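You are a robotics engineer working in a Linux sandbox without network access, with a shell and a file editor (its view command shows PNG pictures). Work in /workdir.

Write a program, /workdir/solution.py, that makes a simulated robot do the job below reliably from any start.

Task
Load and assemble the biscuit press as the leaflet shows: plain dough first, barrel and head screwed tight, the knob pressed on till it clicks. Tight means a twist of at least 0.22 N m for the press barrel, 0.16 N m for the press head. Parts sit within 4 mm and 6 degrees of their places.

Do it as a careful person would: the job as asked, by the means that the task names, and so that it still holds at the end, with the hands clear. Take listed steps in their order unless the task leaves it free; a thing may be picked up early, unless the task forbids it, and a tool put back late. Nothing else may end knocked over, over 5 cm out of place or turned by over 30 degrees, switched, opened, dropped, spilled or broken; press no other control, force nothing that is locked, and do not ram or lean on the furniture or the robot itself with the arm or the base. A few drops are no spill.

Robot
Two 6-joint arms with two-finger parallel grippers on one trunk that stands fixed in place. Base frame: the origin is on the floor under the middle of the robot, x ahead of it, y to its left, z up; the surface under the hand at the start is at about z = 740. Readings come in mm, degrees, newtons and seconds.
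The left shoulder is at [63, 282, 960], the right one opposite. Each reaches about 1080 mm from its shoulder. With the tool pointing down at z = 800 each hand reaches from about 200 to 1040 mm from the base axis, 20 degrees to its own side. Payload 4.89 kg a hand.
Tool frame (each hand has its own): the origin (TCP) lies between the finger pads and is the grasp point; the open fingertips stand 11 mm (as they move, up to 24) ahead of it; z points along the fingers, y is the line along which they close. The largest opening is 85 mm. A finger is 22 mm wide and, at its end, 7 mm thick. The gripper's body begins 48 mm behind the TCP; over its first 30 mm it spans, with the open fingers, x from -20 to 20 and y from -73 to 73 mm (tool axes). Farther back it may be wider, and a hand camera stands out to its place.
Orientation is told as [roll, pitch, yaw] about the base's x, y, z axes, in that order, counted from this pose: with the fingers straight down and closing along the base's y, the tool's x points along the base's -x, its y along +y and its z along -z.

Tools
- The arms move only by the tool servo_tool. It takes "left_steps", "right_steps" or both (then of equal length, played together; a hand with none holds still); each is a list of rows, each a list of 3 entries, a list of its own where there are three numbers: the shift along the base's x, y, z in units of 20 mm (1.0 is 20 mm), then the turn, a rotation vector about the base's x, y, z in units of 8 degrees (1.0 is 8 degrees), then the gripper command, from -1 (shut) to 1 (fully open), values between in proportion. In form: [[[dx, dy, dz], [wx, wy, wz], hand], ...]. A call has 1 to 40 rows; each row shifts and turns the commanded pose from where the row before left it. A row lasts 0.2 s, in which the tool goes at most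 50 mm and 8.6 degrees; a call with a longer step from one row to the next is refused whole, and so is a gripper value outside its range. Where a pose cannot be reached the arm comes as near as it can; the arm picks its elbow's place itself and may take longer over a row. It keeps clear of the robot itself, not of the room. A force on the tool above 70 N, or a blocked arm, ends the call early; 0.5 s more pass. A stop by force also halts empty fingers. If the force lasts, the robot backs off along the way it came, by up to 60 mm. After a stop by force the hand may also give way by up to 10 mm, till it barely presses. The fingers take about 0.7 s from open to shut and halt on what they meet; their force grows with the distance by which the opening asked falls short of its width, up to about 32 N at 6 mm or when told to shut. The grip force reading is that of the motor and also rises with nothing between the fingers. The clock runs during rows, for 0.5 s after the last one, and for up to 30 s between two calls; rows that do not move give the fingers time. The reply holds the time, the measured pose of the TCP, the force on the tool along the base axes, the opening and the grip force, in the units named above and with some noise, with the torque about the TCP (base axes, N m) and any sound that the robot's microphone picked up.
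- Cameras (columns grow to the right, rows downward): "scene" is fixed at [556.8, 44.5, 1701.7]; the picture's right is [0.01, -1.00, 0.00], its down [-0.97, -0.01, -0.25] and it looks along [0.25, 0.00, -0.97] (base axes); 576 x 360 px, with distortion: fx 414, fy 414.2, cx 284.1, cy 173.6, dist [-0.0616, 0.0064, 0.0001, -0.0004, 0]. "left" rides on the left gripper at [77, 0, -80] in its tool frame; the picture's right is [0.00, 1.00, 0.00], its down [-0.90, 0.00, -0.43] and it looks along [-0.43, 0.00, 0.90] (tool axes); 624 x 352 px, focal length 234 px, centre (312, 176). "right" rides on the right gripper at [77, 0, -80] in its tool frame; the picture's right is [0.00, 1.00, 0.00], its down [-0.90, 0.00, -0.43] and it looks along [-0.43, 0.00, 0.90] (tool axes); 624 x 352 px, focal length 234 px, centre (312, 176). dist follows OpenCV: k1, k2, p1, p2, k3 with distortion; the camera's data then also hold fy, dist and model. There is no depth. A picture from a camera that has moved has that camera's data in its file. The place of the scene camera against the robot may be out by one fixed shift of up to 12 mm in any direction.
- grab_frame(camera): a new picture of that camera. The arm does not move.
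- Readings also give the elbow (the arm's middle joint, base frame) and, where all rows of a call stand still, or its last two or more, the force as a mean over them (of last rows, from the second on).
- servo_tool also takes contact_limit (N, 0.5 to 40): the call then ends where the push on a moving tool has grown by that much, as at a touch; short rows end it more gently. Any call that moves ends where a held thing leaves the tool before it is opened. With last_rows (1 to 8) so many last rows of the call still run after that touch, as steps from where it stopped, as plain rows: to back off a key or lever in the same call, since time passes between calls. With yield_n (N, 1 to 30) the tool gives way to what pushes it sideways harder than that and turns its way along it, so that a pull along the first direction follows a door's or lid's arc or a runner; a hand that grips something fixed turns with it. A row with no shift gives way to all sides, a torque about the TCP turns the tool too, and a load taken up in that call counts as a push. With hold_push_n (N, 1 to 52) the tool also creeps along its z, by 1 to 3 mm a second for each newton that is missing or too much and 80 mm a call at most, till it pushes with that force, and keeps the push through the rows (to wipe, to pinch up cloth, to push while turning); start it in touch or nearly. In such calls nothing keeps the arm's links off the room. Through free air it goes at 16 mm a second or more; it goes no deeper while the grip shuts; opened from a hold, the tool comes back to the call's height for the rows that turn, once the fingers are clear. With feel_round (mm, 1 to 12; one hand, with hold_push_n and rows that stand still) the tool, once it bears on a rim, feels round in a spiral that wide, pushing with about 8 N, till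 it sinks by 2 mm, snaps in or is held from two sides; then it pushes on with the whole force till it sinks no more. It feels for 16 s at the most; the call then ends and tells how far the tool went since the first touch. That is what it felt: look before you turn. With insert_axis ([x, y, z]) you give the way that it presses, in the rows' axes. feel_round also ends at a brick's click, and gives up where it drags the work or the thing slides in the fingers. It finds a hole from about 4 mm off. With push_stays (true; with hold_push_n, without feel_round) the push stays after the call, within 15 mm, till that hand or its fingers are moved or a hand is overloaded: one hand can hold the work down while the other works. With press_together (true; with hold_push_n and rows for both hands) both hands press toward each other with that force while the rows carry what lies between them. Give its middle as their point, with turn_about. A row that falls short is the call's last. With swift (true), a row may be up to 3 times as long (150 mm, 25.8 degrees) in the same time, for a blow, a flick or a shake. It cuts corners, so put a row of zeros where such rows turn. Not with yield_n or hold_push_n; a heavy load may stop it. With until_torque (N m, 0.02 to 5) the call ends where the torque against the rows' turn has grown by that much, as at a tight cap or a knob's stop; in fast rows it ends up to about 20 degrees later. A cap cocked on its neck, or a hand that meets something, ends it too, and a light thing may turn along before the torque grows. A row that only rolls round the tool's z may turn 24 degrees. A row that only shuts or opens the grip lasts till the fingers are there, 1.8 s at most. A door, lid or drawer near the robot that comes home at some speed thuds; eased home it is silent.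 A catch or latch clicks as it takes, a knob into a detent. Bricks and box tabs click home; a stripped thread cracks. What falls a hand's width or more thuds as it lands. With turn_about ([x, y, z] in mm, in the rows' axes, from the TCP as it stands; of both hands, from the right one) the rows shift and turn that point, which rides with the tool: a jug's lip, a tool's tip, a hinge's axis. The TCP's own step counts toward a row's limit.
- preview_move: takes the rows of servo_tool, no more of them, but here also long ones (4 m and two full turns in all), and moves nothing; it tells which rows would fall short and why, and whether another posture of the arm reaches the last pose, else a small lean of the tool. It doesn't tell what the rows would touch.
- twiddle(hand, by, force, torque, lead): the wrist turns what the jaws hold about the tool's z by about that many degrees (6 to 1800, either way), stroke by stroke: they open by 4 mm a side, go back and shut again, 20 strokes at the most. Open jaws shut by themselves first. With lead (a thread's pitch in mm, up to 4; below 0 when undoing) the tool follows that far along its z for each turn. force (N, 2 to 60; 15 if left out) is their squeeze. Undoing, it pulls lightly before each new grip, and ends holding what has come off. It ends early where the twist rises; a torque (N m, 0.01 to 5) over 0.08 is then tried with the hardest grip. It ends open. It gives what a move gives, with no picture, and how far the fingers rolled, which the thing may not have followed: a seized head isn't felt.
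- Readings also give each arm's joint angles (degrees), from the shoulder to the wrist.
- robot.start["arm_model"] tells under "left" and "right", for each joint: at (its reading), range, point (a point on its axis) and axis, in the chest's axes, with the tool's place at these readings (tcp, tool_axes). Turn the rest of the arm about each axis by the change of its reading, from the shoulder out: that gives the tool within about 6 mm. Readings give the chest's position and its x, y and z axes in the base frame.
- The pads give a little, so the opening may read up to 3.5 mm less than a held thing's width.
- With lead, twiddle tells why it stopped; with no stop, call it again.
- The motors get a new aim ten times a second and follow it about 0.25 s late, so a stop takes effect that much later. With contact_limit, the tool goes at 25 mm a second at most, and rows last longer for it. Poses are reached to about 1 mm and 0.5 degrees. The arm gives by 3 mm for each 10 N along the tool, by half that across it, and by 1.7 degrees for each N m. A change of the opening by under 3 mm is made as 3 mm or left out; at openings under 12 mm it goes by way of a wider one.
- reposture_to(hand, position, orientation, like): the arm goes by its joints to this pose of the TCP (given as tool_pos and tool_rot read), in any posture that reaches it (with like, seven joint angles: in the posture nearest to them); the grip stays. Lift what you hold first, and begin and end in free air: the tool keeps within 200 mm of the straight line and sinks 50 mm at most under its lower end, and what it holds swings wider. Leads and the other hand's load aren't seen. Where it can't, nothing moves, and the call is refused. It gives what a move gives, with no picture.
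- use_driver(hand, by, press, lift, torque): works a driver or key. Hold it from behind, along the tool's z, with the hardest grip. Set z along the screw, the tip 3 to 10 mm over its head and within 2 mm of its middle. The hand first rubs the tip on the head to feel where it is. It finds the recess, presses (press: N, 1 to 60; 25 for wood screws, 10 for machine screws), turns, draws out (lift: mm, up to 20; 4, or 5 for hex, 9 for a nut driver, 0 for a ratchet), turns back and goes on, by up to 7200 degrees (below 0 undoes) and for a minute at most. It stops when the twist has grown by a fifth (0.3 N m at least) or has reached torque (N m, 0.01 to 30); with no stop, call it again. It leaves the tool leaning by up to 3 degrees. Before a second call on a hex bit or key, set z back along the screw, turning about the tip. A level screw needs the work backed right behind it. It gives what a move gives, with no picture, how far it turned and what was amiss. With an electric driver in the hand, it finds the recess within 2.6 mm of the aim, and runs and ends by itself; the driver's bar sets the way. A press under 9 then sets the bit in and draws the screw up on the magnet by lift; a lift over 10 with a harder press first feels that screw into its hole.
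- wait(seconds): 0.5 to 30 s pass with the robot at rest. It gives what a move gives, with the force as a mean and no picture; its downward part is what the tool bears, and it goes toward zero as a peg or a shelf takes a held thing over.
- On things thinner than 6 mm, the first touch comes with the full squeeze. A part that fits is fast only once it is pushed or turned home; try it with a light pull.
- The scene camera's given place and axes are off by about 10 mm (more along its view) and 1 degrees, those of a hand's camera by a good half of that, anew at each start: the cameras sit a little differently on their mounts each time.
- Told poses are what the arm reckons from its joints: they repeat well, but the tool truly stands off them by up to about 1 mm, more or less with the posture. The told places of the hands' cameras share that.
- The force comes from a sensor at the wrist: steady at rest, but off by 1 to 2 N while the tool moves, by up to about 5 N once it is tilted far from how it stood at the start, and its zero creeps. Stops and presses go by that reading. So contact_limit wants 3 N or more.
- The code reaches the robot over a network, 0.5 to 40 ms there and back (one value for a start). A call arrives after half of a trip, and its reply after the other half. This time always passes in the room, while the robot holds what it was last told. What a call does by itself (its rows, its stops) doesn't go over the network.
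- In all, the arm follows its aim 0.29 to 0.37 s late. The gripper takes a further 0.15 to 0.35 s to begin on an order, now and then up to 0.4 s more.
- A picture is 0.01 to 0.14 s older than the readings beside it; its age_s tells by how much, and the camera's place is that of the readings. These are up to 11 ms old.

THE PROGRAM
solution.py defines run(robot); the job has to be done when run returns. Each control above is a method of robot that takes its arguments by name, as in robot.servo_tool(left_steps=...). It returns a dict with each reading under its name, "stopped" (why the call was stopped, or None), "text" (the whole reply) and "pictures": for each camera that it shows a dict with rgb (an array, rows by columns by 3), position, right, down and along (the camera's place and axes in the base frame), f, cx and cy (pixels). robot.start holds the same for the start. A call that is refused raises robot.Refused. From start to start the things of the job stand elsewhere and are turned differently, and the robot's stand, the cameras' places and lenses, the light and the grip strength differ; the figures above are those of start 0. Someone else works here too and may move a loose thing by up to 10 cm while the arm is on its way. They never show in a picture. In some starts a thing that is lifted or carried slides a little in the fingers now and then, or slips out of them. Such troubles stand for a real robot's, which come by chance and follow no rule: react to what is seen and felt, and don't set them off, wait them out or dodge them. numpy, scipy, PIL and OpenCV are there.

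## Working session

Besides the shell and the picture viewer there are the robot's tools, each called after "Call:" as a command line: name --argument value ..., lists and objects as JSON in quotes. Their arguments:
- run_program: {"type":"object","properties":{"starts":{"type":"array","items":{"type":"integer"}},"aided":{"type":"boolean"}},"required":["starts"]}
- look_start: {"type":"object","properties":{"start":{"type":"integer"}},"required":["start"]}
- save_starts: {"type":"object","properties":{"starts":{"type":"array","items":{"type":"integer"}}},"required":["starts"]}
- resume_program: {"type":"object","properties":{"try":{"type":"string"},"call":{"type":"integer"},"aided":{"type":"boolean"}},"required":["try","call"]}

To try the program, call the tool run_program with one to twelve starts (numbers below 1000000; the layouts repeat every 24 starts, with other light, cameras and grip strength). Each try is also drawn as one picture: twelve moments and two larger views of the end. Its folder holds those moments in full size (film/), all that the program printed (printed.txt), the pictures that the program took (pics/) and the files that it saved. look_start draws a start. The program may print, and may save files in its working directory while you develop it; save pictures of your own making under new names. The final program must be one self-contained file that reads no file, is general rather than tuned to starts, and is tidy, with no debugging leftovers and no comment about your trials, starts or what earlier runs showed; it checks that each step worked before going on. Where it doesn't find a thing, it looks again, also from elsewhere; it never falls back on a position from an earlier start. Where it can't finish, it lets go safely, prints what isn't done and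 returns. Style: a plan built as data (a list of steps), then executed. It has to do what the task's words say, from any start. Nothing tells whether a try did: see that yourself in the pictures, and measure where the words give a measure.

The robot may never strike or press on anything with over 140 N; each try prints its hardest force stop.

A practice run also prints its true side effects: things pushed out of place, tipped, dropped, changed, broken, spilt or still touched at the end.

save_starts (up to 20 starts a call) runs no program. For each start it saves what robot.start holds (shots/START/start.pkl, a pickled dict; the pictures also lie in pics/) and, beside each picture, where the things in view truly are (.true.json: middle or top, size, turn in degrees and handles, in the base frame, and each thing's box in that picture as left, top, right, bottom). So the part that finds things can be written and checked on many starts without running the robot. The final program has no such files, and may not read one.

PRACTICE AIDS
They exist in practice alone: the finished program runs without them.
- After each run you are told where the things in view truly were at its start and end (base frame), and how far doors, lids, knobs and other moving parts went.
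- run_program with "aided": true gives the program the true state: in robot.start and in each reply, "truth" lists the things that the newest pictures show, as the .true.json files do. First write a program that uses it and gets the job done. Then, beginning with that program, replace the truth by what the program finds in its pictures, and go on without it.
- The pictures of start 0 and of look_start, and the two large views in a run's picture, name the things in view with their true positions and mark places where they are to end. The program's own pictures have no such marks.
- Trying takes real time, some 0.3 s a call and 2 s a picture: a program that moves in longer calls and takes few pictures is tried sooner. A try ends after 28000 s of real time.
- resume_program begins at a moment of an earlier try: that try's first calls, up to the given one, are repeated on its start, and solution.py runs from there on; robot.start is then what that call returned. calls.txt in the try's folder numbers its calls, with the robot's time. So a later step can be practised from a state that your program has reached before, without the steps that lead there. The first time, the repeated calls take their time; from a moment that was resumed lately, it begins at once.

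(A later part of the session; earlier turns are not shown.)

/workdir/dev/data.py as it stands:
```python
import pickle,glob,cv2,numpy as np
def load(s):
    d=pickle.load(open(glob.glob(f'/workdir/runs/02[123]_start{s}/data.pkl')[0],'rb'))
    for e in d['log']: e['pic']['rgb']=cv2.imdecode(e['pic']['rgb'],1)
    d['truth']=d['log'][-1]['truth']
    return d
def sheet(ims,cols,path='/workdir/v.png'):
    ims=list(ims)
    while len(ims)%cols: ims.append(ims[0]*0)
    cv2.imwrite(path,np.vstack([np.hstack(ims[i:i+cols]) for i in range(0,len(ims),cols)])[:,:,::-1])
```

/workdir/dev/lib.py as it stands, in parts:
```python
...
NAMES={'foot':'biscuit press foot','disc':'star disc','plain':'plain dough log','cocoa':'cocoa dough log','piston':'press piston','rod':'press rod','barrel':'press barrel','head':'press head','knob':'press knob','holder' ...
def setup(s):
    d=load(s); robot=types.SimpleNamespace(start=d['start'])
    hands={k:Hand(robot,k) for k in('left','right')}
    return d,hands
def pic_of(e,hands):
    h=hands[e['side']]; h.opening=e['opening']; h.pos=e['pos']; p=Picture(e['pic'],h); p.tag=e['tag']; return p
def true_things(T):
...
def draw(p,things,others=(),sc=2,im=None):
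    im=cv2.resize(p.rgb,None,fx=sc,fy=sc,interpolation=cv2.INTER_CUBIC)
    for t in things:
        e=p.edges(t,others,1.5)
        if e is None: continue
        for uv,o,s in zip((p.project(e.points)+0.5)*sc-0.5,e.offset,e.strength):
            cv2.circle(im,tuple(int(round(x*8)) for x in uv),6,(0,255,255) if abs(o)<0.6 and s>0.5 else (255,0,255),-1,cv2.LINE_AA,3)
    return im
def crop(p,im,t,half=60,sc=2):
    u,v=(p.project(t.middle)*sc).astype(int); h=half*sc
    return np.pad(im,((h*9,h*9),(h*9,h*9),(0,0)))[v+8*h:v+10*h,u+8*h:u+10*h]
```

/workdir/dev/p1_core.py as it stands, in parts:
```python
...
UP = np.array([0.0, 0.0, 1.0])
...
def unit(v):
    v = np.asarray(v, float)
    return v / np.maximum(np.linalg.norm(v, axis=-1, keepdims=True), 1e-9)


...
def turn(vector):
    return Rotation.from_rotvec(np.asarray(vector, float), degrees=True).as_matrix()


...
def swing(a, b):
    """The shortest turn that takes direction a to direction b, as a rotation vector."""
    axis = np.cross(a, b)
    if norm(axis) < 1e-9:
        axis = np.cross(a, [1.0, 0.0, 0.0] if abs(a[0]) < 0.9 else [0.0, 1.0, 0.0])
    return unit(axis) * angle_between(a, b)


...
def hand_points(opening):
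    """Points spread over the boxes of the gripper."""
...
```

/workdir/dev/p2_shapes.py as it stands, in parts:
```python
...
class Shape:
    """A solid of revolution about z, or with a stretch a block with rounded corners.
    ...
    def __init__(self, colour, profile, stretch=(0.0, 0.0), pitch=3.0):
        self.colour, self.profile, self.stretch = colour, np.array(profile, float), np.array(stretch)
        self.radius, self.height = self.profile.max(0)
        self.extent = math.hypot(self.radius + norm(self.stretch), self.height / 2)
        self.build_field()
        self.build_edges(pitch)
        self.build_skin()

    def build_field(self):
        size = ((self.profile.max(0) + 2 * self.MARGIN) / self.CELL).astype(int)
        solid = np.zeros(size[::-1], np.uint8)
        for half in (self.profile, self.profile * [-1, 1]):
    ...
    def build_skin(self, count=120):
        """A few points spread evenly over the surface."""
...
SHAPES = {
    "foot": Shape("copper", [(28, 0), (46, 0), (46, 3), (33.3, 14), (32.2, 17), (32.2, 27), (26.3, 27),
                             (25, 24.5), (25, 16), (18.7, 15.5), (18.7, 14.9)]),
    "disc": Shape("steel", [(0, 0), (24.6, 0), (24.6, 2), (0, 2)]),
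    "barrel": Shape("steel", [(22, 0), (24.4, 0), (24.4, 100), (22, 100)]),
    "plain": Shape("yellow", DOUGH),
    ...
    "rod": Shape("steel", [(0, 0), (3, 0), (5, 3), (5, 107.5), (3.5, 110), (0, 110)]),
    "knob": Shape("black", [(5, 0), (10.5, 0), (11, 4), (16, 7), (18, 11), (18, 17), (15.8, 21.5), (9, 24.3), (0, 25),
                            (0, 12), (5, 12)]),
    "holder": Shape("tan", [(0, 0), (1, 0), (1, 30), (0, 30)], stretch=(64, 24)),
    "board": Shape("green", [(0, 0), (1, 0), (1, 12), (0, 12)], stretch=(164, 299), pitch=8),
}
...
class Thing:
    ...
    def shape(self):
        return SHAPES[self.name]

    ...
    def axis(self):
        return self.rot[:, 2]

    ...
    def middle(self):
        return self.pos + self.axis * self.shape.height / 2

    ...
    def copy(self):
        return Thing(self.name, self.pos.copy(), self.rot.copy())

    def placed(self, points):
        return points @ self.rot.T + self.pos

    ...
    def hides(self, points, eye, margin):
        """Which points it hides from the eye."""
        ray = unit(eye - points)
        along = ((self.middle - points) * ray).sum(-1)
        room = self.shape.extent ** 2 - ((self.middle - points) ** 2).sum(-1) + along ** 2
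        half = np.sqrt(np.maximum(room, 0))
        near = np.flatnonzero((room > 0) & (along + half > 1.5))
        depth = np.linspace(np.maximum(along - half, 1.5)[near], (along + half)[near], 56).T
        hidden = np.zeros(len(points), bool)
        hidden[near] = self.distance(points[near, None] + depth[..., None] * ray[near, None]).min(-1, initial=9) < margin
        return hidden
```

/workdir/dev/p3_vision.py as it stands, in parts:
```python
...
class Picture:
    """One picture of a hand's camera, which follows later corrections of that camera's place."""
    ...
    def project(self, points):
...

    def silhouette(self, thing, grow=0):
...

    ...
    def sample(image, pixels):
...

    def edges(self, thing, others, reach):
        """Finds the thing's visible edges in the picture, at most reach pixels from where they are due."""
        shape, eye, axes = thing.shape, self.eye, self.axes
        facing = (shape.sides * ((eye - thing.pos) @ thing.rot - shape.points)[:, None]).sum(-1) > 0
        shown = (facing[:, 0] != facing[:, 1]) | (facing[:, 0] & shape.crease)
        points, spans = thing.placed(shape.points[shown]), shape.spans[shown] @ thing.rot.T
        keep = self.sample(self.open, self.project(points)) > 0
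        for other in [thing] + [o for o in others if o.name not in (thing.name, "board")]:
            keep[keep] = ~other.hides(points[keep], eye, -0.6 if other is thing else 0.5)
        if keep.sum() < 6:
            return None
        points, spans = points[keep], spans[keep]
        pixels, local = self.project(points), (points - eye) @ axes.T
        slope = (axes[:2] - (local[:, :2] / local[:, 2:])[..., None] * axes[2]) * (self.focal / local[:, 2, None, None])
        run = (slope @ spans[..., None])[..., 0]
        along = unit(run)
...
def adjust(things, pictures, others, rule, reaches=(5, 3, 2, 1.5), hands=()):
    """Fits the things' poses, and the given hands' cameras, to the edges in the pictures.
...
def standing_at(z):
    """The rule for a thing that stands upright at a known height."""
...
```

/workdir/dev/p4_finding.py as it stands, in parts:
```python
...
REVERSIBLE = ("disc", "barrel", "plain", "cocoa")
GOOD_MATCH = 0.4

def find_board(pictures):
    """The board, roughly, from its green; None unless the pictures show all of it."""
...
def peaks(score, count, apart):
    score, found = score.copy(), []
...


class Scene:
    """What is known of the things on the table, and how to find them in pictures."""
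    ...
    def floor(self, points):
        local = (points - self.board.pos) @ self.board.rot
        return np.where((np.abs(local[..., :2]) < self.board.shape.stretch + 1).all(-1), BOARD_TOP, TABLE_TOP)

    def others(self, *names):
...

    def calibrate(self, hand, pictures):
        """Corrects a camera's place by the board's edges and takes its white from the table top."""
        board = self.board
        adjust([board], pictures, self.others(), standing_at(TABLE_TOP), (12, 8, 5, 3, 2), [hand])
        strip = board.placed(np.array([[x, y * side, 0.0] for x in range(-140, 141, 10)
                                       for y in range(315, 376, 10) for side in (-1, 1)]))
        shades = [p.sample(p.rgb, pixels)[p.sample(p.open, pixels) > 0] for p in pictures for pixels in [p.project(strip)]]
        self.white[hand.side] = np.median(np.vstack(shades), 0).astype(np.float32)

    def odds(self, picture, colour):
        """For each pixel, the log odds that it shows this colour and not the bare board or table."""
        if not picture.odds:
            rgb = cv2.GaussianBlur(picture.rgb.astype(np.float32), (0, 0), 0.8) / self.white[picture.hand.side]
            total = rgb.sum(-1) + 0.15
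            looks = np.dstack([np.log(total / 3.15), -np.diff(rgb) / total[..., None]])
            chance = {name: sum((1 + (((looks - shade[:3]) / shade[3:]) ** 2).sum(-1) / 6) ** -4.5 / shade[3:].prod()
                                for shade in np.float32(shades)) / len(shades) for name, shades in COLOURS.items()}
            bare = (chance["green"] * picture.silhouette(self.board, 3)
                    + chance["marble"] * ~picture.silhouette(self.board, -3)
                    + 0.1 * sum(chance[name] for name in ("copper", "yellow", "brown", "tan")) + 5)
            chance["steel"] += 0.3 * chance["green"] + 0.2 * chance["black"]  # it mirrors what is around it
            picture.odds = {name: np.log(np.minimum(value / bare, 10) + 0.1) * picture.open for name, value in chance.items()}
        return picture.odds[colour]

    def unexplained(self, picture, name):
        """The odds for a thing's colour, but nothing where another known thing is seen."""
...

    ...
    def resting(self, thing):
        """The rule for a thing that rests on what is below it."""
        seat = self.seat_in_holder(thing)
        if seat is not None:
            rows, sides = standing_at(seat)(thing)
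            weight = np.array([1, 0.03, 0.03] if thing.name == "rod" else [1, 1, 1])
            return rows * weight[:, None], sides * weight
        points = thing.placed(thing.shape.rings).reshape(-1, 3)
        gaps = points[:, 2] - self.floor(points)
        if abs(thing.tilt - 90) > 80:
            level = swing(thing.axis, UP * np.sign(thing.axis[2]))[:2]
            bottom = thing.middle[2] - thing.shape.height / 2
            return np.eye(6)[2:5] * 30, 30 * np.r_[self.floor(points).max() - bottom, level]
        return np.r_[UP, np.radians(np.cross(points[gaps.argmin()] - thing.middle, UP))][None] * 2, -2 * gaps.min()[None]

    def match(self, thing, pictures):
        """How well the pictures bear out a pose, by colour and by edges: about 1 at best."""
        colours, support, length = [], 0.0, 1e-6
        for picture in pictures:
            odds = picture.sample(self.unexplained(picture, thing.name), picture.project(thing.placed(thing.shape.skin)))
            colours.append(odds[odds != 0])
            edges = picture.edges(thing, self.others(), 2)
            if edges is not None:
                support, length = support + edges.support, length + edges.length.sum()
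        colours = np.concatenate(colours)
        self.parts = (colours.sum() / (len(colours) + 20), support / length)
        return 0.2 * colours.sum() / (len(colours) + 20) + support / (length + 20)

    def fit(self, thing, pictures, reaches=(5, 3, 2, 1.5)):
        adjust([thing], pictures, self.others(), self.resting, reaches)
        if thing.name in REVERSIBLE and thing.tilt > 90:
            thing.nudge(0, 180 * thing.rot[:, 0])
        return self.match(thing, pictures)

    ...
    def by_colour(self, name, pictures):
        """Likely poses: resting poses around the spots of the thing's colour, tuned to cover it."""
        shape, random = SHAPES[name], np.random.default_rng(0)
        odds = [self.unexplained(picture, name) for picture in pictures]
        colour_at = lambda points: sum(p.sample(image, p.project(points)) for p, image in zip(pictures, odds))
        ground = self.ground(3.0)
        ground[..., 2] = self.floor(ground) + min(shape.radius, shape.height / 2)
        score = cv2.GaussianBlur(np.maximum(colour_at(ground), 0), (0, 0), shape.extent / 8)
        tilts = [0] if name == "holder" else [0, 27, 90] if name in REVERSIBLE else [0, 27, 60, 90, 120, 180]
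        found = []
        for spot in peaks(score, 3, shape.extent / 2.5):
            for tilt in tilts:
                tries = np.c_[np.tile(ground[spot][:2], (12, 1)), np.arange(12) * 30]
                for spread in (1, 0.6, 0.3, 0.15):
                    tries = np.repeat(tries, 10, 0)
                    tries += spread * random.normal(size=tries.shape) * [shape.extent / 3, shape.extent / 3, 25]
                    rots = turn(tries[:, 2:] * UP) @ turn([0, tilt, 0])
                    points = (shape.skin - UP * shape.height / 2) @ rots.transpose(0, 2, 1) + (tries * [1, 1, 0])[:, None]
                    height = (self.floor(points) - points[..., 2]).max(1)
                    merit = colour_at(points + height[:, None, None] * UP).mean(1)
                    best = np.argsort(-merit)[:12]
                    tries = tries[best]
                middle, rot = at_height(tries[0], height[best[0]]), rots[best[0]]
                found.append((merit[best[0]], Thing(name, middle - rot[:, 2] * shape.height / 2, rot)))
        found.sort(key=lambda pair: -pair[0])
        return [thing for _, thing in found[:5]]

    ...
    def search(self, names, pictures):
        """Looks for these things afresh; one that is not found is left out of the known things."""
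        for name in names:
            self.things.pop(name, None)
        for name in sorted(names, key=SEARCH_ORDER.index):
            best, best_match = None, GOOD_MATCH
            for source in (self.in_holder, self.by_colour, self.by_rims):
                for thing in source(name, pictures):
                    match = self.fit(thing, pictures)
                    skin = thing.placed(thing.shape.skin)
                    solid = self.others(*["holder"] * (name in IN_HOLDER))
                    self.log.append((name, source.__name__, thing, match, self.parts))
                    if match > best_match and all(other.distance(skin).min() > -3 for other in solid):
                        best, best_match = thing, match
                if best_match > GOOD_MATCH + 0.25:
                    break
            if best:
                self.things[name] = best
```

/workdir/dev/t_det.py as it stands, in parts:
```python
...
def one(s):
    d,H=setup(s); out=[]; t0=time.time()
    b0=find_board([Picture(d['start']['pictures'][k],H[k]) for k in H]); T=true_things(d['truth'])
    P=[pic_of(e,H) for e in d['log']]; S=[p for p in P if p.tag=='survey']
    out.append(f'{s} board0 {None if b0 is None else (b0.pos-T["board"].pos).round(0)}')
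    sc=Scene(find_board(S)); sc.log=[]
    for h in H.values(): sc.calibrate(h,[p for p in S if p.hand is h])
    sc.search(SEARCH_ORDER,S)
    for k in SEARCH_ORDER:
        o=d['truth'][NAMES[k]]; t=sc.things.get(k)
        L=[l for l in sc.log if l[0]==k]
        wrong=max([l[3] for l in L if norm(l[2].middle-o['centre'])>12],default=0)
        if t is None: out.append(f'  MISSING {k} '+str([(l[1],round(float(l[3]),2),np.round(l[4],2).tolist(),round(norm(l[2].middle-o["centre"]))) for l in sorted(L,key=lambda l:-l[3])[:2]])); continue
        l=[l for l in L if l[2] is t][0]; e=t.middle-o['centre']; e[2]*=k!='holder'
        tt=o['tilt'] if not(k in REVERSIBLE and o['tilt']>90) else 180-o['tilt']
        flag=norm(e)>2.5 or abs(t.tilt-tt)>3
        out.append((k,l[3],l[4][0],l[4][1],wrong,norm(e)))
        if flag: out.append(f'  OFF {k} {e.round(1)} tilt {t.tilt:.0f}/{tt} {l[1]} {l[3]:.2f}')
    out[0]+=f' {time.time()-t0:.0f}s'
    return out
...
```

```bash
cd /workdir/dev; python - <<'E'
s=open('p4_finding.py').read()
old=s[s.index('            bare = ('):s.index('        return picture.odds[colour]')]
new='''            bare = (chance["green"] * picture.silhouette(self.board, 3)
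                    + chance["marble"] * ~picture.silhouette(self.board, -3)
                    + 0.1 * (sum(chance.values()) - chance["steel"]) + 5)
            chance["steel"] += chance["white"] + 0.3 * chance["black"] + 0.4 * bare  # it mirrors what is around it
            picture.odds = {name: np.log(np.minimum(value / bare, 10) + 0.1) * picture.open for name, value in chance.items()}
'''
s=s.replace(old,new)
s=s.replace("return 0.2 * colours.sum() / (len(colours) + 20) + support / (length + 20)","return (1 + 0.35 * colours.sum() / (len(colours) + 20)) * support / (length + 20)")
old=s[s.index('    def calibrate('):s.index('    def odds(')]
new='''    def calibrate(self, pictures, hands):
        """Corrects the cameras' places by the board's edges and takes their white from the table top."""
        adjust([self.board], pictures, [], standing_at(TABLE_TOP), (14, 10, 7, 5, 3, 2), hands)
        strip = self.board.placed(np.array([[x, y * side, 0.0] for x in range(-140, 141, 10)
                                            for y in range(315, 376, 10) for side in (-1, 1)]))
        for hand in hands:
            views = [(picture, picture.project(strip)) for picture in pictures if picture.hand is hand]
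            shades = [picture.sample(picture.rgb, pixels)[picture.sample(picture.open, pixels) > 0] for picture, pixels in views]
            self.white[hand.side] = np.median(np.vstack(shades), 0).astype(np.float32)

'''
s=s.replace(old,new).replace('GOOD_MATCH = 0.4','GOOD_MATCH = 0.3').replace('GOOD_MATCH + 0.25','GOOD_MATCH + 0.15')
open('p4_finding.py','w').write(s)
s=open('t_det.py').read()
s=s.replace("for h in H.values(): sc.calibrate(h,[p for p in S if p.hand is h])","sc.calibrate(S,list(H.values()))")
open('t_det.py','w').write(s)
E
cat > t_cal2.py <<'E'
from lib import *
import pickle
cal=pickle.load(open('cal.pkl','rb'))
for s in range(96,120):
    d,H=setup(s); T=true_things(d['truth'])
    b0=find_board([Picture(d['start']['pictures'][k],H[k]) for k in H])
    S=[pic_of(e,H) for e in d['log'] if e['tag']=='survey']
    sc=Scene(find_board(S)); b1=sc.board.pos-T['board'].pos; sc.calibrate(S,list(H.values()))
    print(s,None if b0 is None else (b0.pos-T['board'].pos)[:2].round(),b1[:2].round(),(sc.board.pos-T['board'].pos)[:2].round(1),*[(H[k].lens_fix-cal[s][k]).round(1) for k in H])
E
python t_cal2.py
```

```text
96 [-4.  0.] [-0.  4.] [0.6 1.9] [-0.7 -0.2 -3.  -0.2  0.1 -0.1] [ 0.9  2.  -1.6  0.1 -0.1 -0.2]
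97 [-0. -4.] [2. 5.] [ 1.3 -0.4] [ 0.1  0.  -1.8 -0.2 -0.1  0.2] [ 1.1  0.4 -2.  -0.1 -0.2  0.2]
98 [-8. -4.] [-1. -1.] [0.4 0.6] [ 0.   1.4 -2.   0.  -0.   0. ] [ 1.3  1.2 -1.8 -0.  -0.2  0. ]
99 [1. 1.] [2. 1.] [0.1 0.1] [ 0.2  1.  -1.4  0.  -0.1  0.1] [ 0.6  0.5 -1.7 -0.  -0.1  0.1]
100 [-3. -2.] [-1. -0.] [-0.7 -0.3] [-1.1  1.4 -1.7  0.1  0.1 -0.1] [ 1.7  1.7 -1.1  0.1 -0.3  0.1]
101 [-3. -7.] [-2. -2.] [-0.7 -0.1] [ 0.2  0.9 -2.  -0.1 -0.1  0.2] [ 0.6  1.2 -2.1  0.  -0.2  0.2]
102 [ 7. -3.] [4. 3.] [ 0.7 -0.3] [-0.3  0.1 -1.8 -0.1  0.1 -0.3] [ 0.3 -0.1 -2.6 -0.2  0.  -0.2]
103 [-1. -6.] [ 1. -6.] [ 0.8 -0.3] [-1.1  0.5 -1.9 -0.   0.1  0.1] [ 0.1  2.3 -1.6  0.1  0.  -0.1]
104 [-2. -2.] [ 0. -1.] [ 0.6 -0.6] [-0.7 -0.2 -2.4 -0.2  0.1 -0.1] [ 0.3  1.5 -1.7  0.  -0.  -0. ]
105 [-16.   1.] [-2. -5.] [ 1.3 -1.4] [-0.7  0.8 -1.5 -0.   0.2 -0.3] [-0.8  0.5 -2.6 -0.1  0.2 -0.3]
106 [-1. -4.] [1. 0.] [-0.  -0.3] [-1.   1.3 -1.5  0.   0.1 -0. ] [ 0.3  1.7 -2.1  0.1 -0.  -0. ]
107 [-5. -5.] [1. 3.] [-0.6 -0.1] [-0.   1.2 -2.2 -0.  -0.   0.1] [ 1.   1.5 -1.6  0.  -0.2  0.2]
108 [-2. -3.] [ 0. -4.] [0.2 0.5] [ 0.6  0.9 -1.5 -0.  -0.1  0. ] [-0.1  0.4 -2.4 -0.1  0.1 -0.2]
109 [7. 7.] [1. 6.] [0.7 0.4] [ 0.   0.5 -1.8 -0.1 -0.1  0.3] [ 0.8  1.7 -1.5  0.1 -0.2  0.2]
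110 [-6. -1.] [ 0. -1.] [ 0.6 -0.3] [-0.5  0.9 -2.2 -0.1  0.1 -0.2] [-0.1  1.2 -2.3 -0.1  0.1 -0.3]
111 [1. 4.] [2. 3.] [0.8 2. ] [-1.1  0.4 -2.3 -0.1  0.2 -0.1] [-0.   1.4 -2.1  0.   0.  -0.1]
112 [-5. -1.] [2. 1.] [0.2 1.1] [ 0.3  0.5 -1.8 -0.1 -0.1  0. ] [-0.3  0.3 -2.2 -0.1  0.   0.1]
113 [6. 5.] [ 4. -0.] [0.4 0.6] [ 0.3  0.9 -2.4 -0.  -0.1  0.2] [ 0.8  0.7 -3.  -0.1 -0.2  0.1]
114 [-1. -3.] [ 4. -4.] [ 0.4 -0.1] [ 0.5  0.6 -3.  -0.1  0.  -0.2] [ 0.2 -0.2 -2.1 -0.2 -0.  -0.1]
115 [-1. -5.] [ 1. -1.] [0.2 0.2] [ 0.2  0.5 -1.5 -0.1 -0.  -0.1] [ 0.4  0.9 -1.9 -0.1 -0.  -0.1]
116 [-5.  3.] [-0. -0.] [0.  0.2] [ 0.5  0.8 -1.8  0.  -0.  -0.1] [ 1.4  0.  -2.5 -0.2 -0.2  0.3]
117 [ 7. -8.] [ 1. -2.] [0.1 0. ] [-0.5  1.1 -1.4  0.   0.1 -0. ] [-0.8  0.6 -2.5 -0.1  0.1 -0.1]
118 [ 0. -7.] [ 2. -5.] [ 0.4 -0.2] [-0.2  1.2 -2.3  0.1  0.  -0.1] [ 0.1  0.3 -1.8 -0.1  0.  -0.2]
119 [-11.  -2.] [-1. -1.] [0.4 0.1] [ 0.3  1.  -2.4 -0.1 -0.1  0. ] [-0.3  1.5 -1.9  0.   0.1 -0. ]
```

```bash
cd /workdir/dev; cat > t_bsz.py <<'E'
from lib import *
import pickle
cal=pickle.load(open('cal.pkl','rb')); A={}
for s in range(96,120):
    d,H=setup(s); T=true_things(d['truth'])
    if s==96: print(d['truth'][NAMES['board']])
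    S=[pic_of(e,H) for e in d['log'] if e['tag']=='survey']
    for k in H: H[k].lens_fix=cal[s][k].copy()
    o=list(T.values())
    adjust([T[k] for k in('foot','head','piston','disc','barrel') if T.get(k) and T[k].tilt<3],S,o,lambda t:standing_at(round(t.pos[2]))(t),(3,2,1.5,1.5),hands=list(H.values()))
    A.setdefault('fix',[]).extend([H[k].lens_fix-cal[s][k] for k in H]); A.setdefault('abs',[]).extend([H[k].lens_fix for k in H])
    b=T['board']
    for p in S:
        e=p.edges(b,o,3); l=(e.points-b.pos)@b.rot; pull=e.pull@b.rot
        for ax in(0,1):
            for sg in(-1,1):
                for top in(0,1):
                    m=(l[:,ax]*sg>b.shape.stretch[ax]+0.5)&(e.strength>0.5)&(np.abs(l[:,2]-12*top)<0.1)
                    if m.sum()>5: A.setdefault((ax,sg,top),[]).append(np.median(e.offset[m]/pull[m,ax]*sg))
for k,v in A.items(): print(k,len(v),np.median(v,0).round(2),np.std(v,0).round(2))
E
python t_bsz.py
```

```text
{'name': 'green prep board', 'centre': [813.0, 81.0, 746.0], 'size': [600.0, 330.0, 12.0], 'yaw': -92.0, 'tilt': 0, 'foot_top_z': [740.0, 752.0]}
fix 48 [ 0.09  0.06  0.05  0.01 -0.01  0.04] [0.51 0.57 0.9  0.09 0.1  0.16]
abs 48 [ 0.65  0.05 -1.09  0.08  0.   -0.07] [3.29 3.01 6.65 0.32 0.26 0.38]
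(0, -1, 0) 48 -0.5 0.55
(0, -1, 1) 192 -1.24 1.17
(0, 1, 1) 192 -1.17 1.13
(1, -1, 1) 145 -2.3 1.43
(1, 1, 1) 143 -2.35 1.57
```

```bash
cd /workdir/dev; sed -i 's/stretch=(164, 299), pitch=8/stretch=(162.8, 296.7), pitch=8/' p2_shapes.py; sed -i 's/self.board.shape.stretch + 1)/self.board.shape.stretch + 2.5)/' p4_finding.py; python t_cal2.py | tail -4;  export OMP_NUM_THREADS=1 OPENBLAS_NUM_THREADS=1; python t_det.py | grep -v board0
```

```text
116 [-5.  3.] [-0. -0.] [-0.5  1. ] [-0.2  0.3  0.5  0.   0.  -0.1] [ 1.4 -1.  -0.6 -0.2 -0.2  0.3]
117 [ 7. -8.] [ 1. -2.] [-0.2 -0.9] [-0.5  0.7  0.5 -0.   0.1  0. ] [-0.2  0.1 -0.1 -0.1  0.1 -0.1]
118 [ 0. -7.] [ 2. -5.] [ 0.1 -0.2] [-0.6  1.1 -0.2  0.1  0.1 -0.1] [ 0.5 -0.6  0.3 -0.2 -0.  -0.2]
119 [-11.  -2.] [-1. -1.] [0.1 0.5] [-0.1  0.8 -0.1 -0.  -0.   0. ] [-0.4  0.8  0.1 -0.   0.1 -0. ]
  OFF cocoa [1.5 2.3 0.5] tilt 0/0 by_colour 0.73
  OFF knob [-1.   2.8  4. ] tilt 32/0 by_colour 0.69
  OFF knob [-1.3 -1.5 -0.9] tilt 65/90 by_colour 0.66
  OFF knob [ 2.3 -1.1  0.5] tilt 0/0 by_colour 0.79
  OFF knob [-1.7  1.   4.1] tilt 30/0 by_colour 0.64
  OFF knob [-56.  209.9   0.5] tilt 0/0 by_rims 0.75
  OFF piston [ 1.7  2.4 -0. ] tilt 180/0 by_colour 0.47
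  OFF knob [0.8 1.1 2. ] tilt 10/180 by_colour 0.84
  OFF knob [-1.7  1.5  3.3] tilt 22/0 by_colour 0.62
  OFF cocoa [ 1.8 -2.5 -1.5] tilt 0/87 by_colour 0.55
  MISSING piston [('by_rims', 0.66, [0.0, 0.68], 407), ('by_rims', 0.15, [0.0, 0.16], 401)]
  OFF knob [ 0.8 -0.8  4.6] tilt 144/0 by_colour 0.45
  MISSING piston [('by_rims', 0.55, [0.0, 0.57], 229), ('by_colour', 0.25, [0.22, 0.23], 425)]
  OFF cocoa [-1.5 -4.1 -2.8] tilt 86/27 by_colour 0.58
  OFF knob [-2.  -0.  -0.6] tilt 69/90 by_colour 0.88
  OFF holder [ 0.2  9.4 -0. ] tilt 0/0 by_colour 0.49
  OFF knob [-0.7 -0.2  3.4] tilt 23/0 by_colour 0.68
foot    min [1.01 1.34 0.64] med [1.13 1.63 0.73 0.29 0.73] max [0.39 1.97]
holder  min [0.49 0.48 0.42] med [0.78 0.82 0.61 0.23 0.87] max [0.52 9.37]
head    min [0.76 1.03 0.54] med [0.86 1.27 0.61 0.07 0.83] max [0.38 1.72]
plain   min [0.96 1.59 0.62] med [1.14 1.87 0.71 0.   0.93] max [0.   2.02]
cocoa   min [0.55 0.72 0.42] med [0.79 0.99 0.61 0.   1.3 ] max [0.65 5.2 ]
knob    min [0.45 0.   0.35] med [0.78 0.72 0.66 0.   1.61] max [  0.75 217.21]
barrel  min [0.7  0.95 0.51] med [0.94 1.25 0.64 0.25 0.95] max [0.44 2.21]
disc    min [0.91 1.21 0.62] med [1.01 1.38 0.7  0.13 0.71] max [0.15 2.36]
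rod     min [0.5  0.17 0.48] med [0.6  0.33 0.55 0.07 0.69] max [0.13 2.03]
piston  min [0.47 0.87 0.37] med [0.96 1.49 0.64 0.   1.09] max [0.31 2.9 ]
```

```bash
cd /workdir/dev; python - <<'E'
s=open('p4_finding.py').read()
old=s[s.index('        colours, support, length = [], 0.0, 1e-6'):s.index('    def fit(')]
new='''        colours, support, length = [], 0.0, 20.0
        for picture in pictures:
            pixels = picture.project(thing.placed(thing.shape.skin))
            colours.append(picture.sample(self.unexplained(picture, thing.name), pixels)[picture.sample(picture.open, pixels) > 0])
            edges = picture.edges(thing, self.others(), 2)
            if edges is not None:
                support, length = support + edges.support, length + edges.length.sum()
        colours = np.concatenate(colours)
        shown = np.count_nonzero(colours)
        self.parts = (colours.sum() / (shown + 20), support / length)
        return (1 + 0.35 * colours.sum() / (shown + 20)) * support / length * min(1, 3 * shown / (len(colours) + 1))

'''
s=s.replace(old,new)
open('p4_finding.py','w').write(s)
E
cat > t_knob.py <<'E'
from lib import *
ims=[]
for s in(100,105,116,96,108,118):
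    d,H=setup(s)
    P=[pic_of(e,H) for e in d['log']]; S=[p for p in P if p.tag=='survey']
    sc=Scene(find_board(S)); sc.calibrate(S,list(H.values())); o=d['truth']['press knob']; print(s,o)
    t=Thing('knob',np.array(o['centre'])-[0,0,12])
    for p in [p for p in P if p.tag=='press knob']:
        im=cv2.resize((255*(p.rgb/255)**0.55).astype(np.uint8),None,fx=3,fy=3,interpolation=cv2.INTER_CUBIC)
        ims.append(crop(p,im,t,35,3))
sheet(ims,6)
E
python t_knob.py
```

```text
100 {'name': 'press knob', 'centre': [763.0, -269.0, 758.0], 'size': [36.0, 36.0, 25.0], 'yaw': 176.0, 'tilt': 90, 'foot_top_z': [736.0, 779.0]}
105 {'name': 'press knob', 'centre': [826.0, -318.0, 752.0], 'size': [36.0, 36.0, 25.0], 'yaw': -152.0, 'tilt': 180, 'foot_top_z': [740.0, 765.0]}
116 {'name': 'press knob', 'centre': [862.0, -311.0, 758.0], 'size': [36.0, 36.0, 25.0], 'yaw': -5.0, 'tilt': 90, 'foot_top_z': [736.0, 779.0]}
96 {'name': 'press knob', 'centre': [846.0, -151.0, 764.0], 'size': [36.0, 36.0, 25.0], 'yaw': -56.0, 'tilt': 0, 'foot_top_z': [752.0, 777.0]}
108 {'name': 'press knob', 'centre': [908.0, -244.0, 752.0], 'size': [36.0, 36.0, 25.0], 'yaw': -98.0, 'tilt': 0, 'foot_top_z': [740.0, 765.0]}
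118 {'name': 'press knob', 'centre': [823.0, -192.0, 752.0], 'size': [36.0, 36.0, 25.0], 'yaw': 69.0, 'tilt': 0, 'foot_top_z': [740.0, 765.0]}
```

View /workdir/v.png

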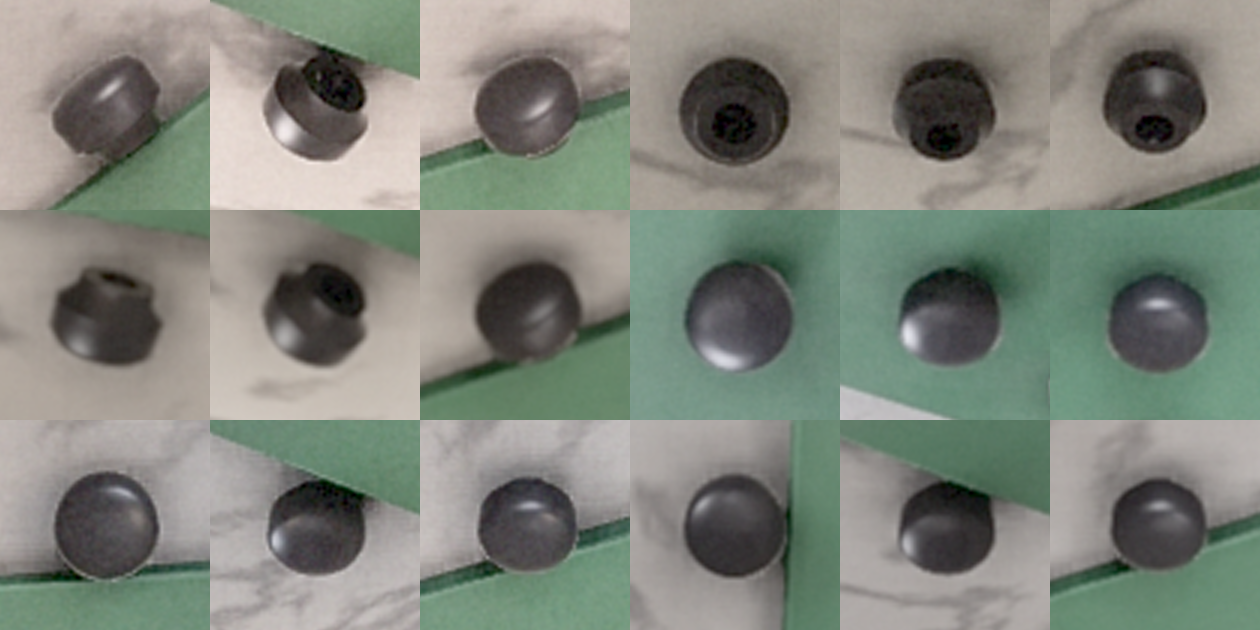

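```bash
cd /workdir/dev; python - <<'E'
s=open('p2_shapes.py').read()
old=s[s.index('        near = np.flatnonzero('):s.index('        hidden = np.zeros')]
new='''        top = self.placed(self.shape.rings)[..., 2].max()
        first, last = np.maximum(along - half, 1.5), np.minimum(along + half, (top - points[:, 2]) / np.maximum(ray[:, 2], 0.01))
        near = np.flatnonzero((room > 0) & (last > first))
        depth = np.linspace(first[near], last[near], 48).T
'''
s=s.replace(old,new)
open('p2_shapes.py','w').write(s)
s=open('p3_vision.py').read()
s=s.replace('if o.name not in (thing.name, "board")]','if o.name != thing.name]')
open('p3_vision.py','w').write(s)
s=open('p4_finding.py').read()
s=s.replace('picture.edges(thing, self.others(), 2)','picture.edges(thing, [self.board, *self.others()], 2)').replace('adjust([thing], pictures, self.others(), self.resting, reaches)','adjust([thing], pictures, [self.board, *self.others()], self.resting, reaches)')
open('p4_finding.py','w').write(s)
E
cat > t_knob2.py <<'E'
from lib import *
D=[]
for s in(100,105,116,96,108,118,97,99):
    d,H=setup(s)
    P=[pic_of(e,H) for e in d['log']]; S=[p for p in P if p.tag=='survey']
    sc=Scene(find_board(S)); sc.calibrate(S,list(H.values())); o=d['truth']['press knob']
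    K=[p for p in P if p.tag=='press knob']; best=None
    for az in([0] if o['tilt']!=90 else range(0,360,30)):
        R=turn(az*UP)@turn([0,o['tilt'],0]); t=Thing('knob',np.array(o['centre'])-R[:,2]*12.5,R)
        m=sc.fit(t,K)
        if best is None or m>best[0]: best=(m,t)
    D.append((sc,K,best[1],o)); print(s,round(best[0],2),round(best[1].tilt),(best[1].middle-o['centre']).round(1))
def prof(x): return [(5,0),(x[0],0),(x[0],x[1]),(x[2],x[3]),(x[2],x[4]),(x[5],x[6]),(x[7],25),(0,25),(0,12),(5,12)]
def ev(x,keep=False):
    SHAPES['knob']=Shape('black',prof(x)); tot=0
    for sc,K,t,o in D:
        u=t if keep else t.copy(); w=3 if o['tilt']==90 else 1
        def rule(t):
            a,b=sc.resting(t)
            if o['tilt']==90: a=np.vstack([a,np.r_[0,0,0,np.cross(t.axis,UP)]*3]); b=np.r_[b,3*(t.tilt-90)]
            return a,b
        adjust([u],K,[sc.board],rule,(3,2,2)); tot+=w*sc.match(u,K)
    return tot
x=np.array([11.5,5,18,9,19,13,23,4.]); b=ev(x,True); print(b)
for step in(1.5,1,0.5):
    for rep in range(2):
        for i in range(len(x)):
            for sg in(-1,1):
                y=x.copy(); y[i]+=sg*step*(0.3 if i==2 else 1)
                if y[6]>24.9: continue
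                v=ev(y)
                if v>b: b,x=v,y; break
        b=ev(x,True); print(step,x,round(b,2))
ims=[]
for sc,K,t,o in D[:6]:
    for p in K:
        p.rgb=(255*(p.rgb/255)**0.55).astype(np.uint8); ims.append(crop(p,draw(p,[t],[sc.board],3),t,35,3))
sheet(ims,6)
E
python t_knob2.py
```

```text
100 0.77 95 [0.1 1.  0.7]
105 0.68 180 [ 0.4 -2.3  0.5]
116 0.61 86 [-0.5  0.3 -0.1]
96 0.81 0 [0.6 0.8 0.5]
108 1.01 0 [-0.1 -1.1  0.5]
118 0.97 0 [-0.3 -0.7  0.5]
97 0.94 0 [-0.5  0.   0.5]
99 0.75 0 [ 1.  -0.8  0.5]
8.840110157993228
1.5 [11.5   3.5  17.55  9.   19.   14.5  23.    2.5 ] 9.92
1.5 [11.5   3.5  17.55  9.   17.5  14.5  23.    1.  ] 9.97
1 [11.5   2.5  17.55  9.   17.5  14.5  22.    0.  ] 10.03
1 [11.5   2.5  17.55  9.   18.5  15.5  22.   -1.  ] 10.13
0.5 [11.5  3.  17.4  9.  18.5 15.  22.  -1.5] 10.35
0.5 [11.5  3.  17.4  9.  18.5 15.5 21.5 -2. ] 10.4
```

View /workdir/v.png

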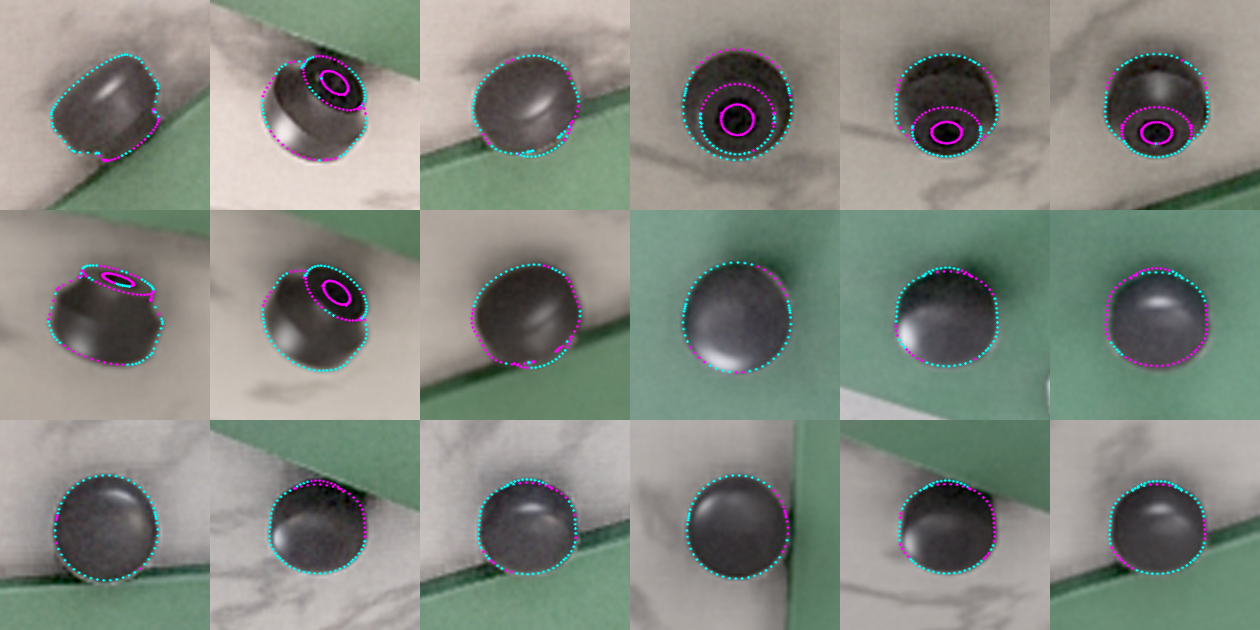

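```bash
cd /workdir/dev; python - <<'E'
s=open('p2_shapes.py').read()
old=s[s.index('    "knob": Shape('):s.index('    "holder": Shape(')]
s=s.replace(old,'''    "knob": Shape("black", [(0, 0), (11.5, 0), (11.5, 3), (17.5, 9.5), (17.5, 18.5), (15.3, 21.7), (3, 25), (0, 25)]),
''')
s=s.replace('''        self.build_skin()
''','''        self.build_skin()
        hull = cv2.convexHull(np.float32([*self.profile, (0, 0), (0, self.height)]))[:, 0]
        self.rest_tilts = [0.0] + [math.degrees(math.atan2(dz, dr)) for dr, dz in np.roll(hull, -1, 0) - hull
                                   if dz > 8] + [180.0]
''',1)
open('p2_shapes.py','w').write(s)
s=open('p4_finding.py').read()
old=s[s.index('        points = thing.placed(thing.shape.rings).reshape(-1, 3)'):s.index('    def match(')]
new='''        points = thing.placed(thing.shape.rings).reshape(-1, 3)
        floor = self.floor(points)
        rest = min(thing.shape.rest_tilts, key=lambda tilt: abs(tilt - thing.tilt))
        settled = floor.min() == floor.max() or abs(rest - thing.tilt) < 7
        if settled and rest in (0, 180):
            level = swing(thing.axis, UP * np.sign(thing.axis[2]))[:2]
            return np.eye(6)[2:5] * 30, 30 * np.r_[floor.max() + thing.shape.height / 2 - thing.middle[2], level]
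        lowest = (points[:, 2] - floor).argmin()
        rows = [np.r_[UP, np.radians(np.cross(points[lowest] - thing.middle, UP))], np.r_[0, 0, 0, unit(np.cross(UP, thing.axis))]]
        weight = np.array([5.0, 2.0 * settled])
        return rows * weight[:, None], weight * [floor[lowest] - points[lowest, 2], rest - thing.tilt]

'''
s=s.replace(old,new).replace('self.board.shape.stretch + 2.5)','self.board.shape.stretch - 0.5)')
s=s.replace('''        tilts = [0] if name == "holder" else [0, 27, 90] if name in REVERSIBLE else [0, 27, 60, 90, 120, 180]
''','''        tilts = [0] if name == "holder" else [27, *shape.rest_tilts[:-1 if name in REVERSIBLE else None]]
''')
s=s.replace('''        found = []
        for spot in peaks(score, 3, shape.extent / 2.5):
            for tilt in tilts:''','''        found = []
        for spot in peaks(score, 3, shape.extent / 2.5):
            for tilt in tilts:''')
open('p4_finding.py','w').write(s)
E
python -c "
from lib import *
print({k:np.round(v.rest_tilts).tolist() for k,v in SHAPES.items()})
d,H=setup(96); print(d['start']['arm_model']['left']['range'], len(hand_points(60)))"
ls ../runs/012_start2 ../runs/018_start2; grep -n "def " base.py; cat ../runs/012_start2/printed.txt | tail -25 | cut -c1-220
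```

```text
{'foot': [0.0, 120.0, 180.0], 'disc': [0.0, 180.0], 'barrel': [0.0, 90.0, 180.0], 'plain': [0.0, 90.0, 180.0], 'cocoa': [0.0, 90.0, 180.0], 'piston': [0.0, 90.0, 122.0, 180.0], 'head': [0.0, 150.0, 90.0, 180.0], 'rod': [0.0, 90.0, 180.0], 'knob': [0.0, 58.0, 90.0, 180.0], 'holder': [0.0, 90.0, 180.0], 'board': [0.0, 90.0, 180.0]}
[[-170.0, 170.0], [-95.0, 112.0], [0.0, 0.0], [2.0, 164.0], [-66.0, 273.0], [-170.0, 170.0], [-175.0, 175.0]] 808
../runs/012_start2:
a1.pkl
a2.pkl
a3.pkl
a4.pkl
calls.txt
film
film.png
pics
printed.txt
solution.py

../runs/018_start2:
calls.txt
film
film.png
k2.pkl
pics
printed.txt
s2.pkl
s3.pkl
solution.py
4:def rpy(r,p,y): return Rot.from_euler('xyz',[r,p,y],degrees=True).as_matrix()@R0
5:def rv(v): return Rot.from_rotvec(np.asarray(v,float),degrees=True).as_matrix()
6:def tip(w): return 11+math.sqrt(57.5**2-(37-(85-w)/2)**2)-44
7:def down(y): return rpy(0,0,y)
9:    def __init__(s,robot,side):
13:    def upd(s,rep):
16:    def log(s,rep,tag=''):
20:    def sync(s): s.cp=s.p.copy(); s.cR=s.R.copy()
21:    def servo(s,rows,tag='',**k):
27:    def go(s,p=None,R=None,g=None,step=40,rstep=8,**k):
37:    def fine(s,p,R,tol=0.25,n=5):
44:    def dz(s,d,**k): return s.go(s.cp+[0,0,d],**k)
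45:    def grip(s,w,tag=''):
48:    def still(s,n=3,tag='still',**k): return s.servo([[[0,0,0],[0,0,0],s.g]]*n,tag=tag,**k)
49:    def twiddle(s,**k):
51:    def snap(s,name=None):
56:    def over(s,xy,yaw,z=960):
60:def truth(robot,cam='scene'):
64:def show(robot,names=None,cam='scene'):
69:def screw(A,F,push=12,tq=0.15,n=6):
      R [-0.2, 0.05, -0.64] [-1.3, -0.3, 1.4]
l t 261.5 p [762.2, -6.9, 911.2] r [0.5, -0.1, -109.0] F [2.8, -1.2, -2.0] T [-0.05, 0.01, 0.91] w 48.3 gf 42.3
      R [-0.15, 0.04, -0.65] [-0.2, 0.0, 1.0]
l t 262.9 p [762.4, -6.5, 911.0] r [0.5, 0.0, -111.5] F [3.2, -0.6, -1.6] T [0.11, 0.08, 0.78] w 48.6 gf 43.2
      R [-0.15, 0.07, -0.58] [-0.6, -1.6, 1.3]
   TRUE {'name': 'biscuit press foot', 'centre': [762.0, -9.0, 815.0], 'yaw': -79.0, 'tilt': 1, 'foot_top_z': [801.0, 830.0]}
   TRUE {'name': 'press barrel', 'centre': [762.0, -8.0, 870.0], 'yaw': -162.0, 'tilt': 1, 'foot_top_z': [820.0, 921.0]}
l t 264.3 p [762.2, -6.6, 910.8] r [0.5, 0.0, -113.5] F [2.2, -1.1, -0.9] T [0.03, -0.01, 0.69] w 48.6 gf 43.5
      R [-0.13, 0.09, -0.46] [0.1, -0.8, 1.2]
l t 265.7 p [762.1, -6.6, 911.0] r [0.5, 0.1, -115.6] F [2.7, -0.3, -2.2] T [-0.01, 0.06, 0.66] w 48.6 gf 44.8
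      R [-0.19, 0.04, -0.39] [0.1, -0.9, 1.3]
l t 267.1 p [762.0, -6.7, 911.0] r [0.5, 0.0, -117.8] F [2.5, -0.8, -2.7] T [-0.03, 0.04, 0.56] w 48.6 gf 44.0
      R [-0.19, 0.08, -0.37] [-0.1, 0.1, 1.3]
l t 268.6 p [762.4, -6.9, 911.1] r [0.2, 0.0, -119.9] F [1.7, -0.1, -2.4] T [-0.09, 0.06, 0.49] w 48.6 gf 44.2
      R [-0.12, 0.2, -0.27] [1.0, -0.6, 1.0]
l t 270.0 p [762.0, -6.8, 910.7] r [0.4, 0.0, -122.2] F [1.0, -1.0, -1.0] T [0.07, -0.02, 0.43] w 48.6 gf 43.0
      R [-0.19, 0.13, -0.21] [0.8, -0.6, 1.2]
l t 271.4 p [762.1, -7.2, 911.0] r [0.3, -0.1, -124.4] F [-0.4, -0.4, -1.8] T [0.03, 0.05, 0.26] w 48.3 gf 43.2
      R [-0.16, 0.24, -0.09] [2.6, -0.8, 1.2]
l t 272.8 p [761.9, -7.4, 910.8] r [0.4, 0.0, -126.3] F [-0.9, -2.6, -1.2] T [-0.03, 0.13, 0.44] w 48.3 gf 41.9
      R [-0.15, 0.16, -0.29] [2.8, 0.4, 1.2]
l t 274.2 p [762.0, -7.5, 911.1] r [0.3, -0.1, -127.9] F [-2.0, -3.5, -2.0] T [-0.12, -0.06, 0.55] w 47.9 gf 42.1
      R [-0.16, 0.34, -0.42] [3.4, 1.5, 1.2]
   TRUE {'name': 'biscuit press foot', 'centre': [763.0, -8.0, 815.0], 'yaw': -78.0, 'tilt': 1, 'foot_top_z': [800.0, 830.0]}
   TRUE {'name': 'press barrel', 'centre': [763.0, -7.0, 870.0], 'yaw': -162.0, 'tilt': 1, 'foot_top_z': [819.0, 920.0]}
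```

```bash
cd /workdir/dev; sed -n '69,100p' base.py; for r in 012 014 018; do echo "#### $r"; sed -n '/^def run/,$p' ../runs/${r}_start2/solution.py | cut -c1-230; done; ls -d ../runs/01[3-6]*
```

```text
def screw(A,F,push=12,tq=0.15,n=6):
    for k in range(n):
        A.still(4,tag='',hold_push_n=push)
        rep=A.servo([[[0,0,0],[0,0,-1.0],-1]]*30,hold_push_n=push,until_torque=tq,tag='turn')
        st=rep['stopped']; z=A.p[2]; A.still(3)
        if st: return
        A.grip(74); A.sync(); y=A.last[A.side+'_tool_rot'][2]; A.go([*F,z]); A.servo([[[0,0,0],[0,0,3],A.g]]*10); A.grip(0)
#### 012
def run(robot):
    L=Arm(robot,'left'); R=Arm(robot,'right')
    L.grip(62); L.sync(); L.servo([[[0,0,0],[0,0,2.5],L.g]]*4); L.go([762,-7,868],down(-80)); L.grip(0,'g'); L.dz(50,step=10)
    RB=rv([75,0,0])@down(-90); z=RB[:,2]
    R.go([762,-250,1000],down(-90)); R.go([762,-250,900],RB,tag='tilt'); print(R.last['right_joint angles'])
    c=np.array([762,-7,779+50-2])-13*z
    R.go(c-120*z); R.snap('a1'); L.snap('a2');robot.grab_frame(camera='scene')
    R.go(c,step=10,contact_limit=5,tag='in'); print(R.last['right_joint angles']); R.snap('a3'); L.snap('a4')
    R.grip(0,'hold'); L.still(); R.still()
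    for i in range(24):
        rep=L.servo([[[0,0,0],[0,0,-0.25],-1]]*1+[[[0,0,0],[0,0,0],-1]]*3,tag='t'); print('      R',rep['right_torque'],rep['right_contact_force'])
        if i%8==7: show(robot,['barrel','foot'],'right')
#### 014
def run(robot):
    R=Arm(robot,'right')
    for w in (38.5,38,37,36,35,34,33):
        R.grip(w,str(w)); rep=R.still(3,tag=''); print('   gf',rep['right_grasp_force'],rep['right_gripper_width'])
        R.dz(8,step=4); rep=R.still(4,tag=''); print('   up gf',rep['right_grasp_force'],rep['right_contact_force']); show(robot,['plain'],'right'); R.snap('w%d'%w); R.dz(-8,step=4); R.grip(45)
#### 018
def run(robot):
    L=Arm(robot,'left'); R=Arm(robot,'right')
    F=[763,-6.0]
    R.grip(50); R.dz(-3); R.grip(0,'knob'); R.dz(30,step=15); R.go([763,-150,1020],down(90),step=25,tag='c'); R.go([*F,1020],step=25,tag='c'); R.fine([*F,990],down(90),n=2); R.snap('k2'); L.snap('s2'); show(robot,['rod','knob'],'l
    if R.w<20: return
    R.dz(-25,step=1.5,contact_limit=3); R.still(); show(robot,['rod','knob'],'left')
    for i in range(22):
        rep=R.dz(-1); print('push',rep['right_tool_pos'],rep['right_contact_force'],rep['left_tool_pos'][2],[l for l in rep['text'].split('\n') if 'heard' in l])
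        if i%5==4: show(robot,['rod','knob'],'left')
        if rep['right_contact_force'][2]>24: break
    show(robot,['rod','knob'],'left'); L.snap('s3')
../runs/013_start2
../runs/014_start2
../runs/015_start2
../runs/016_start2
```

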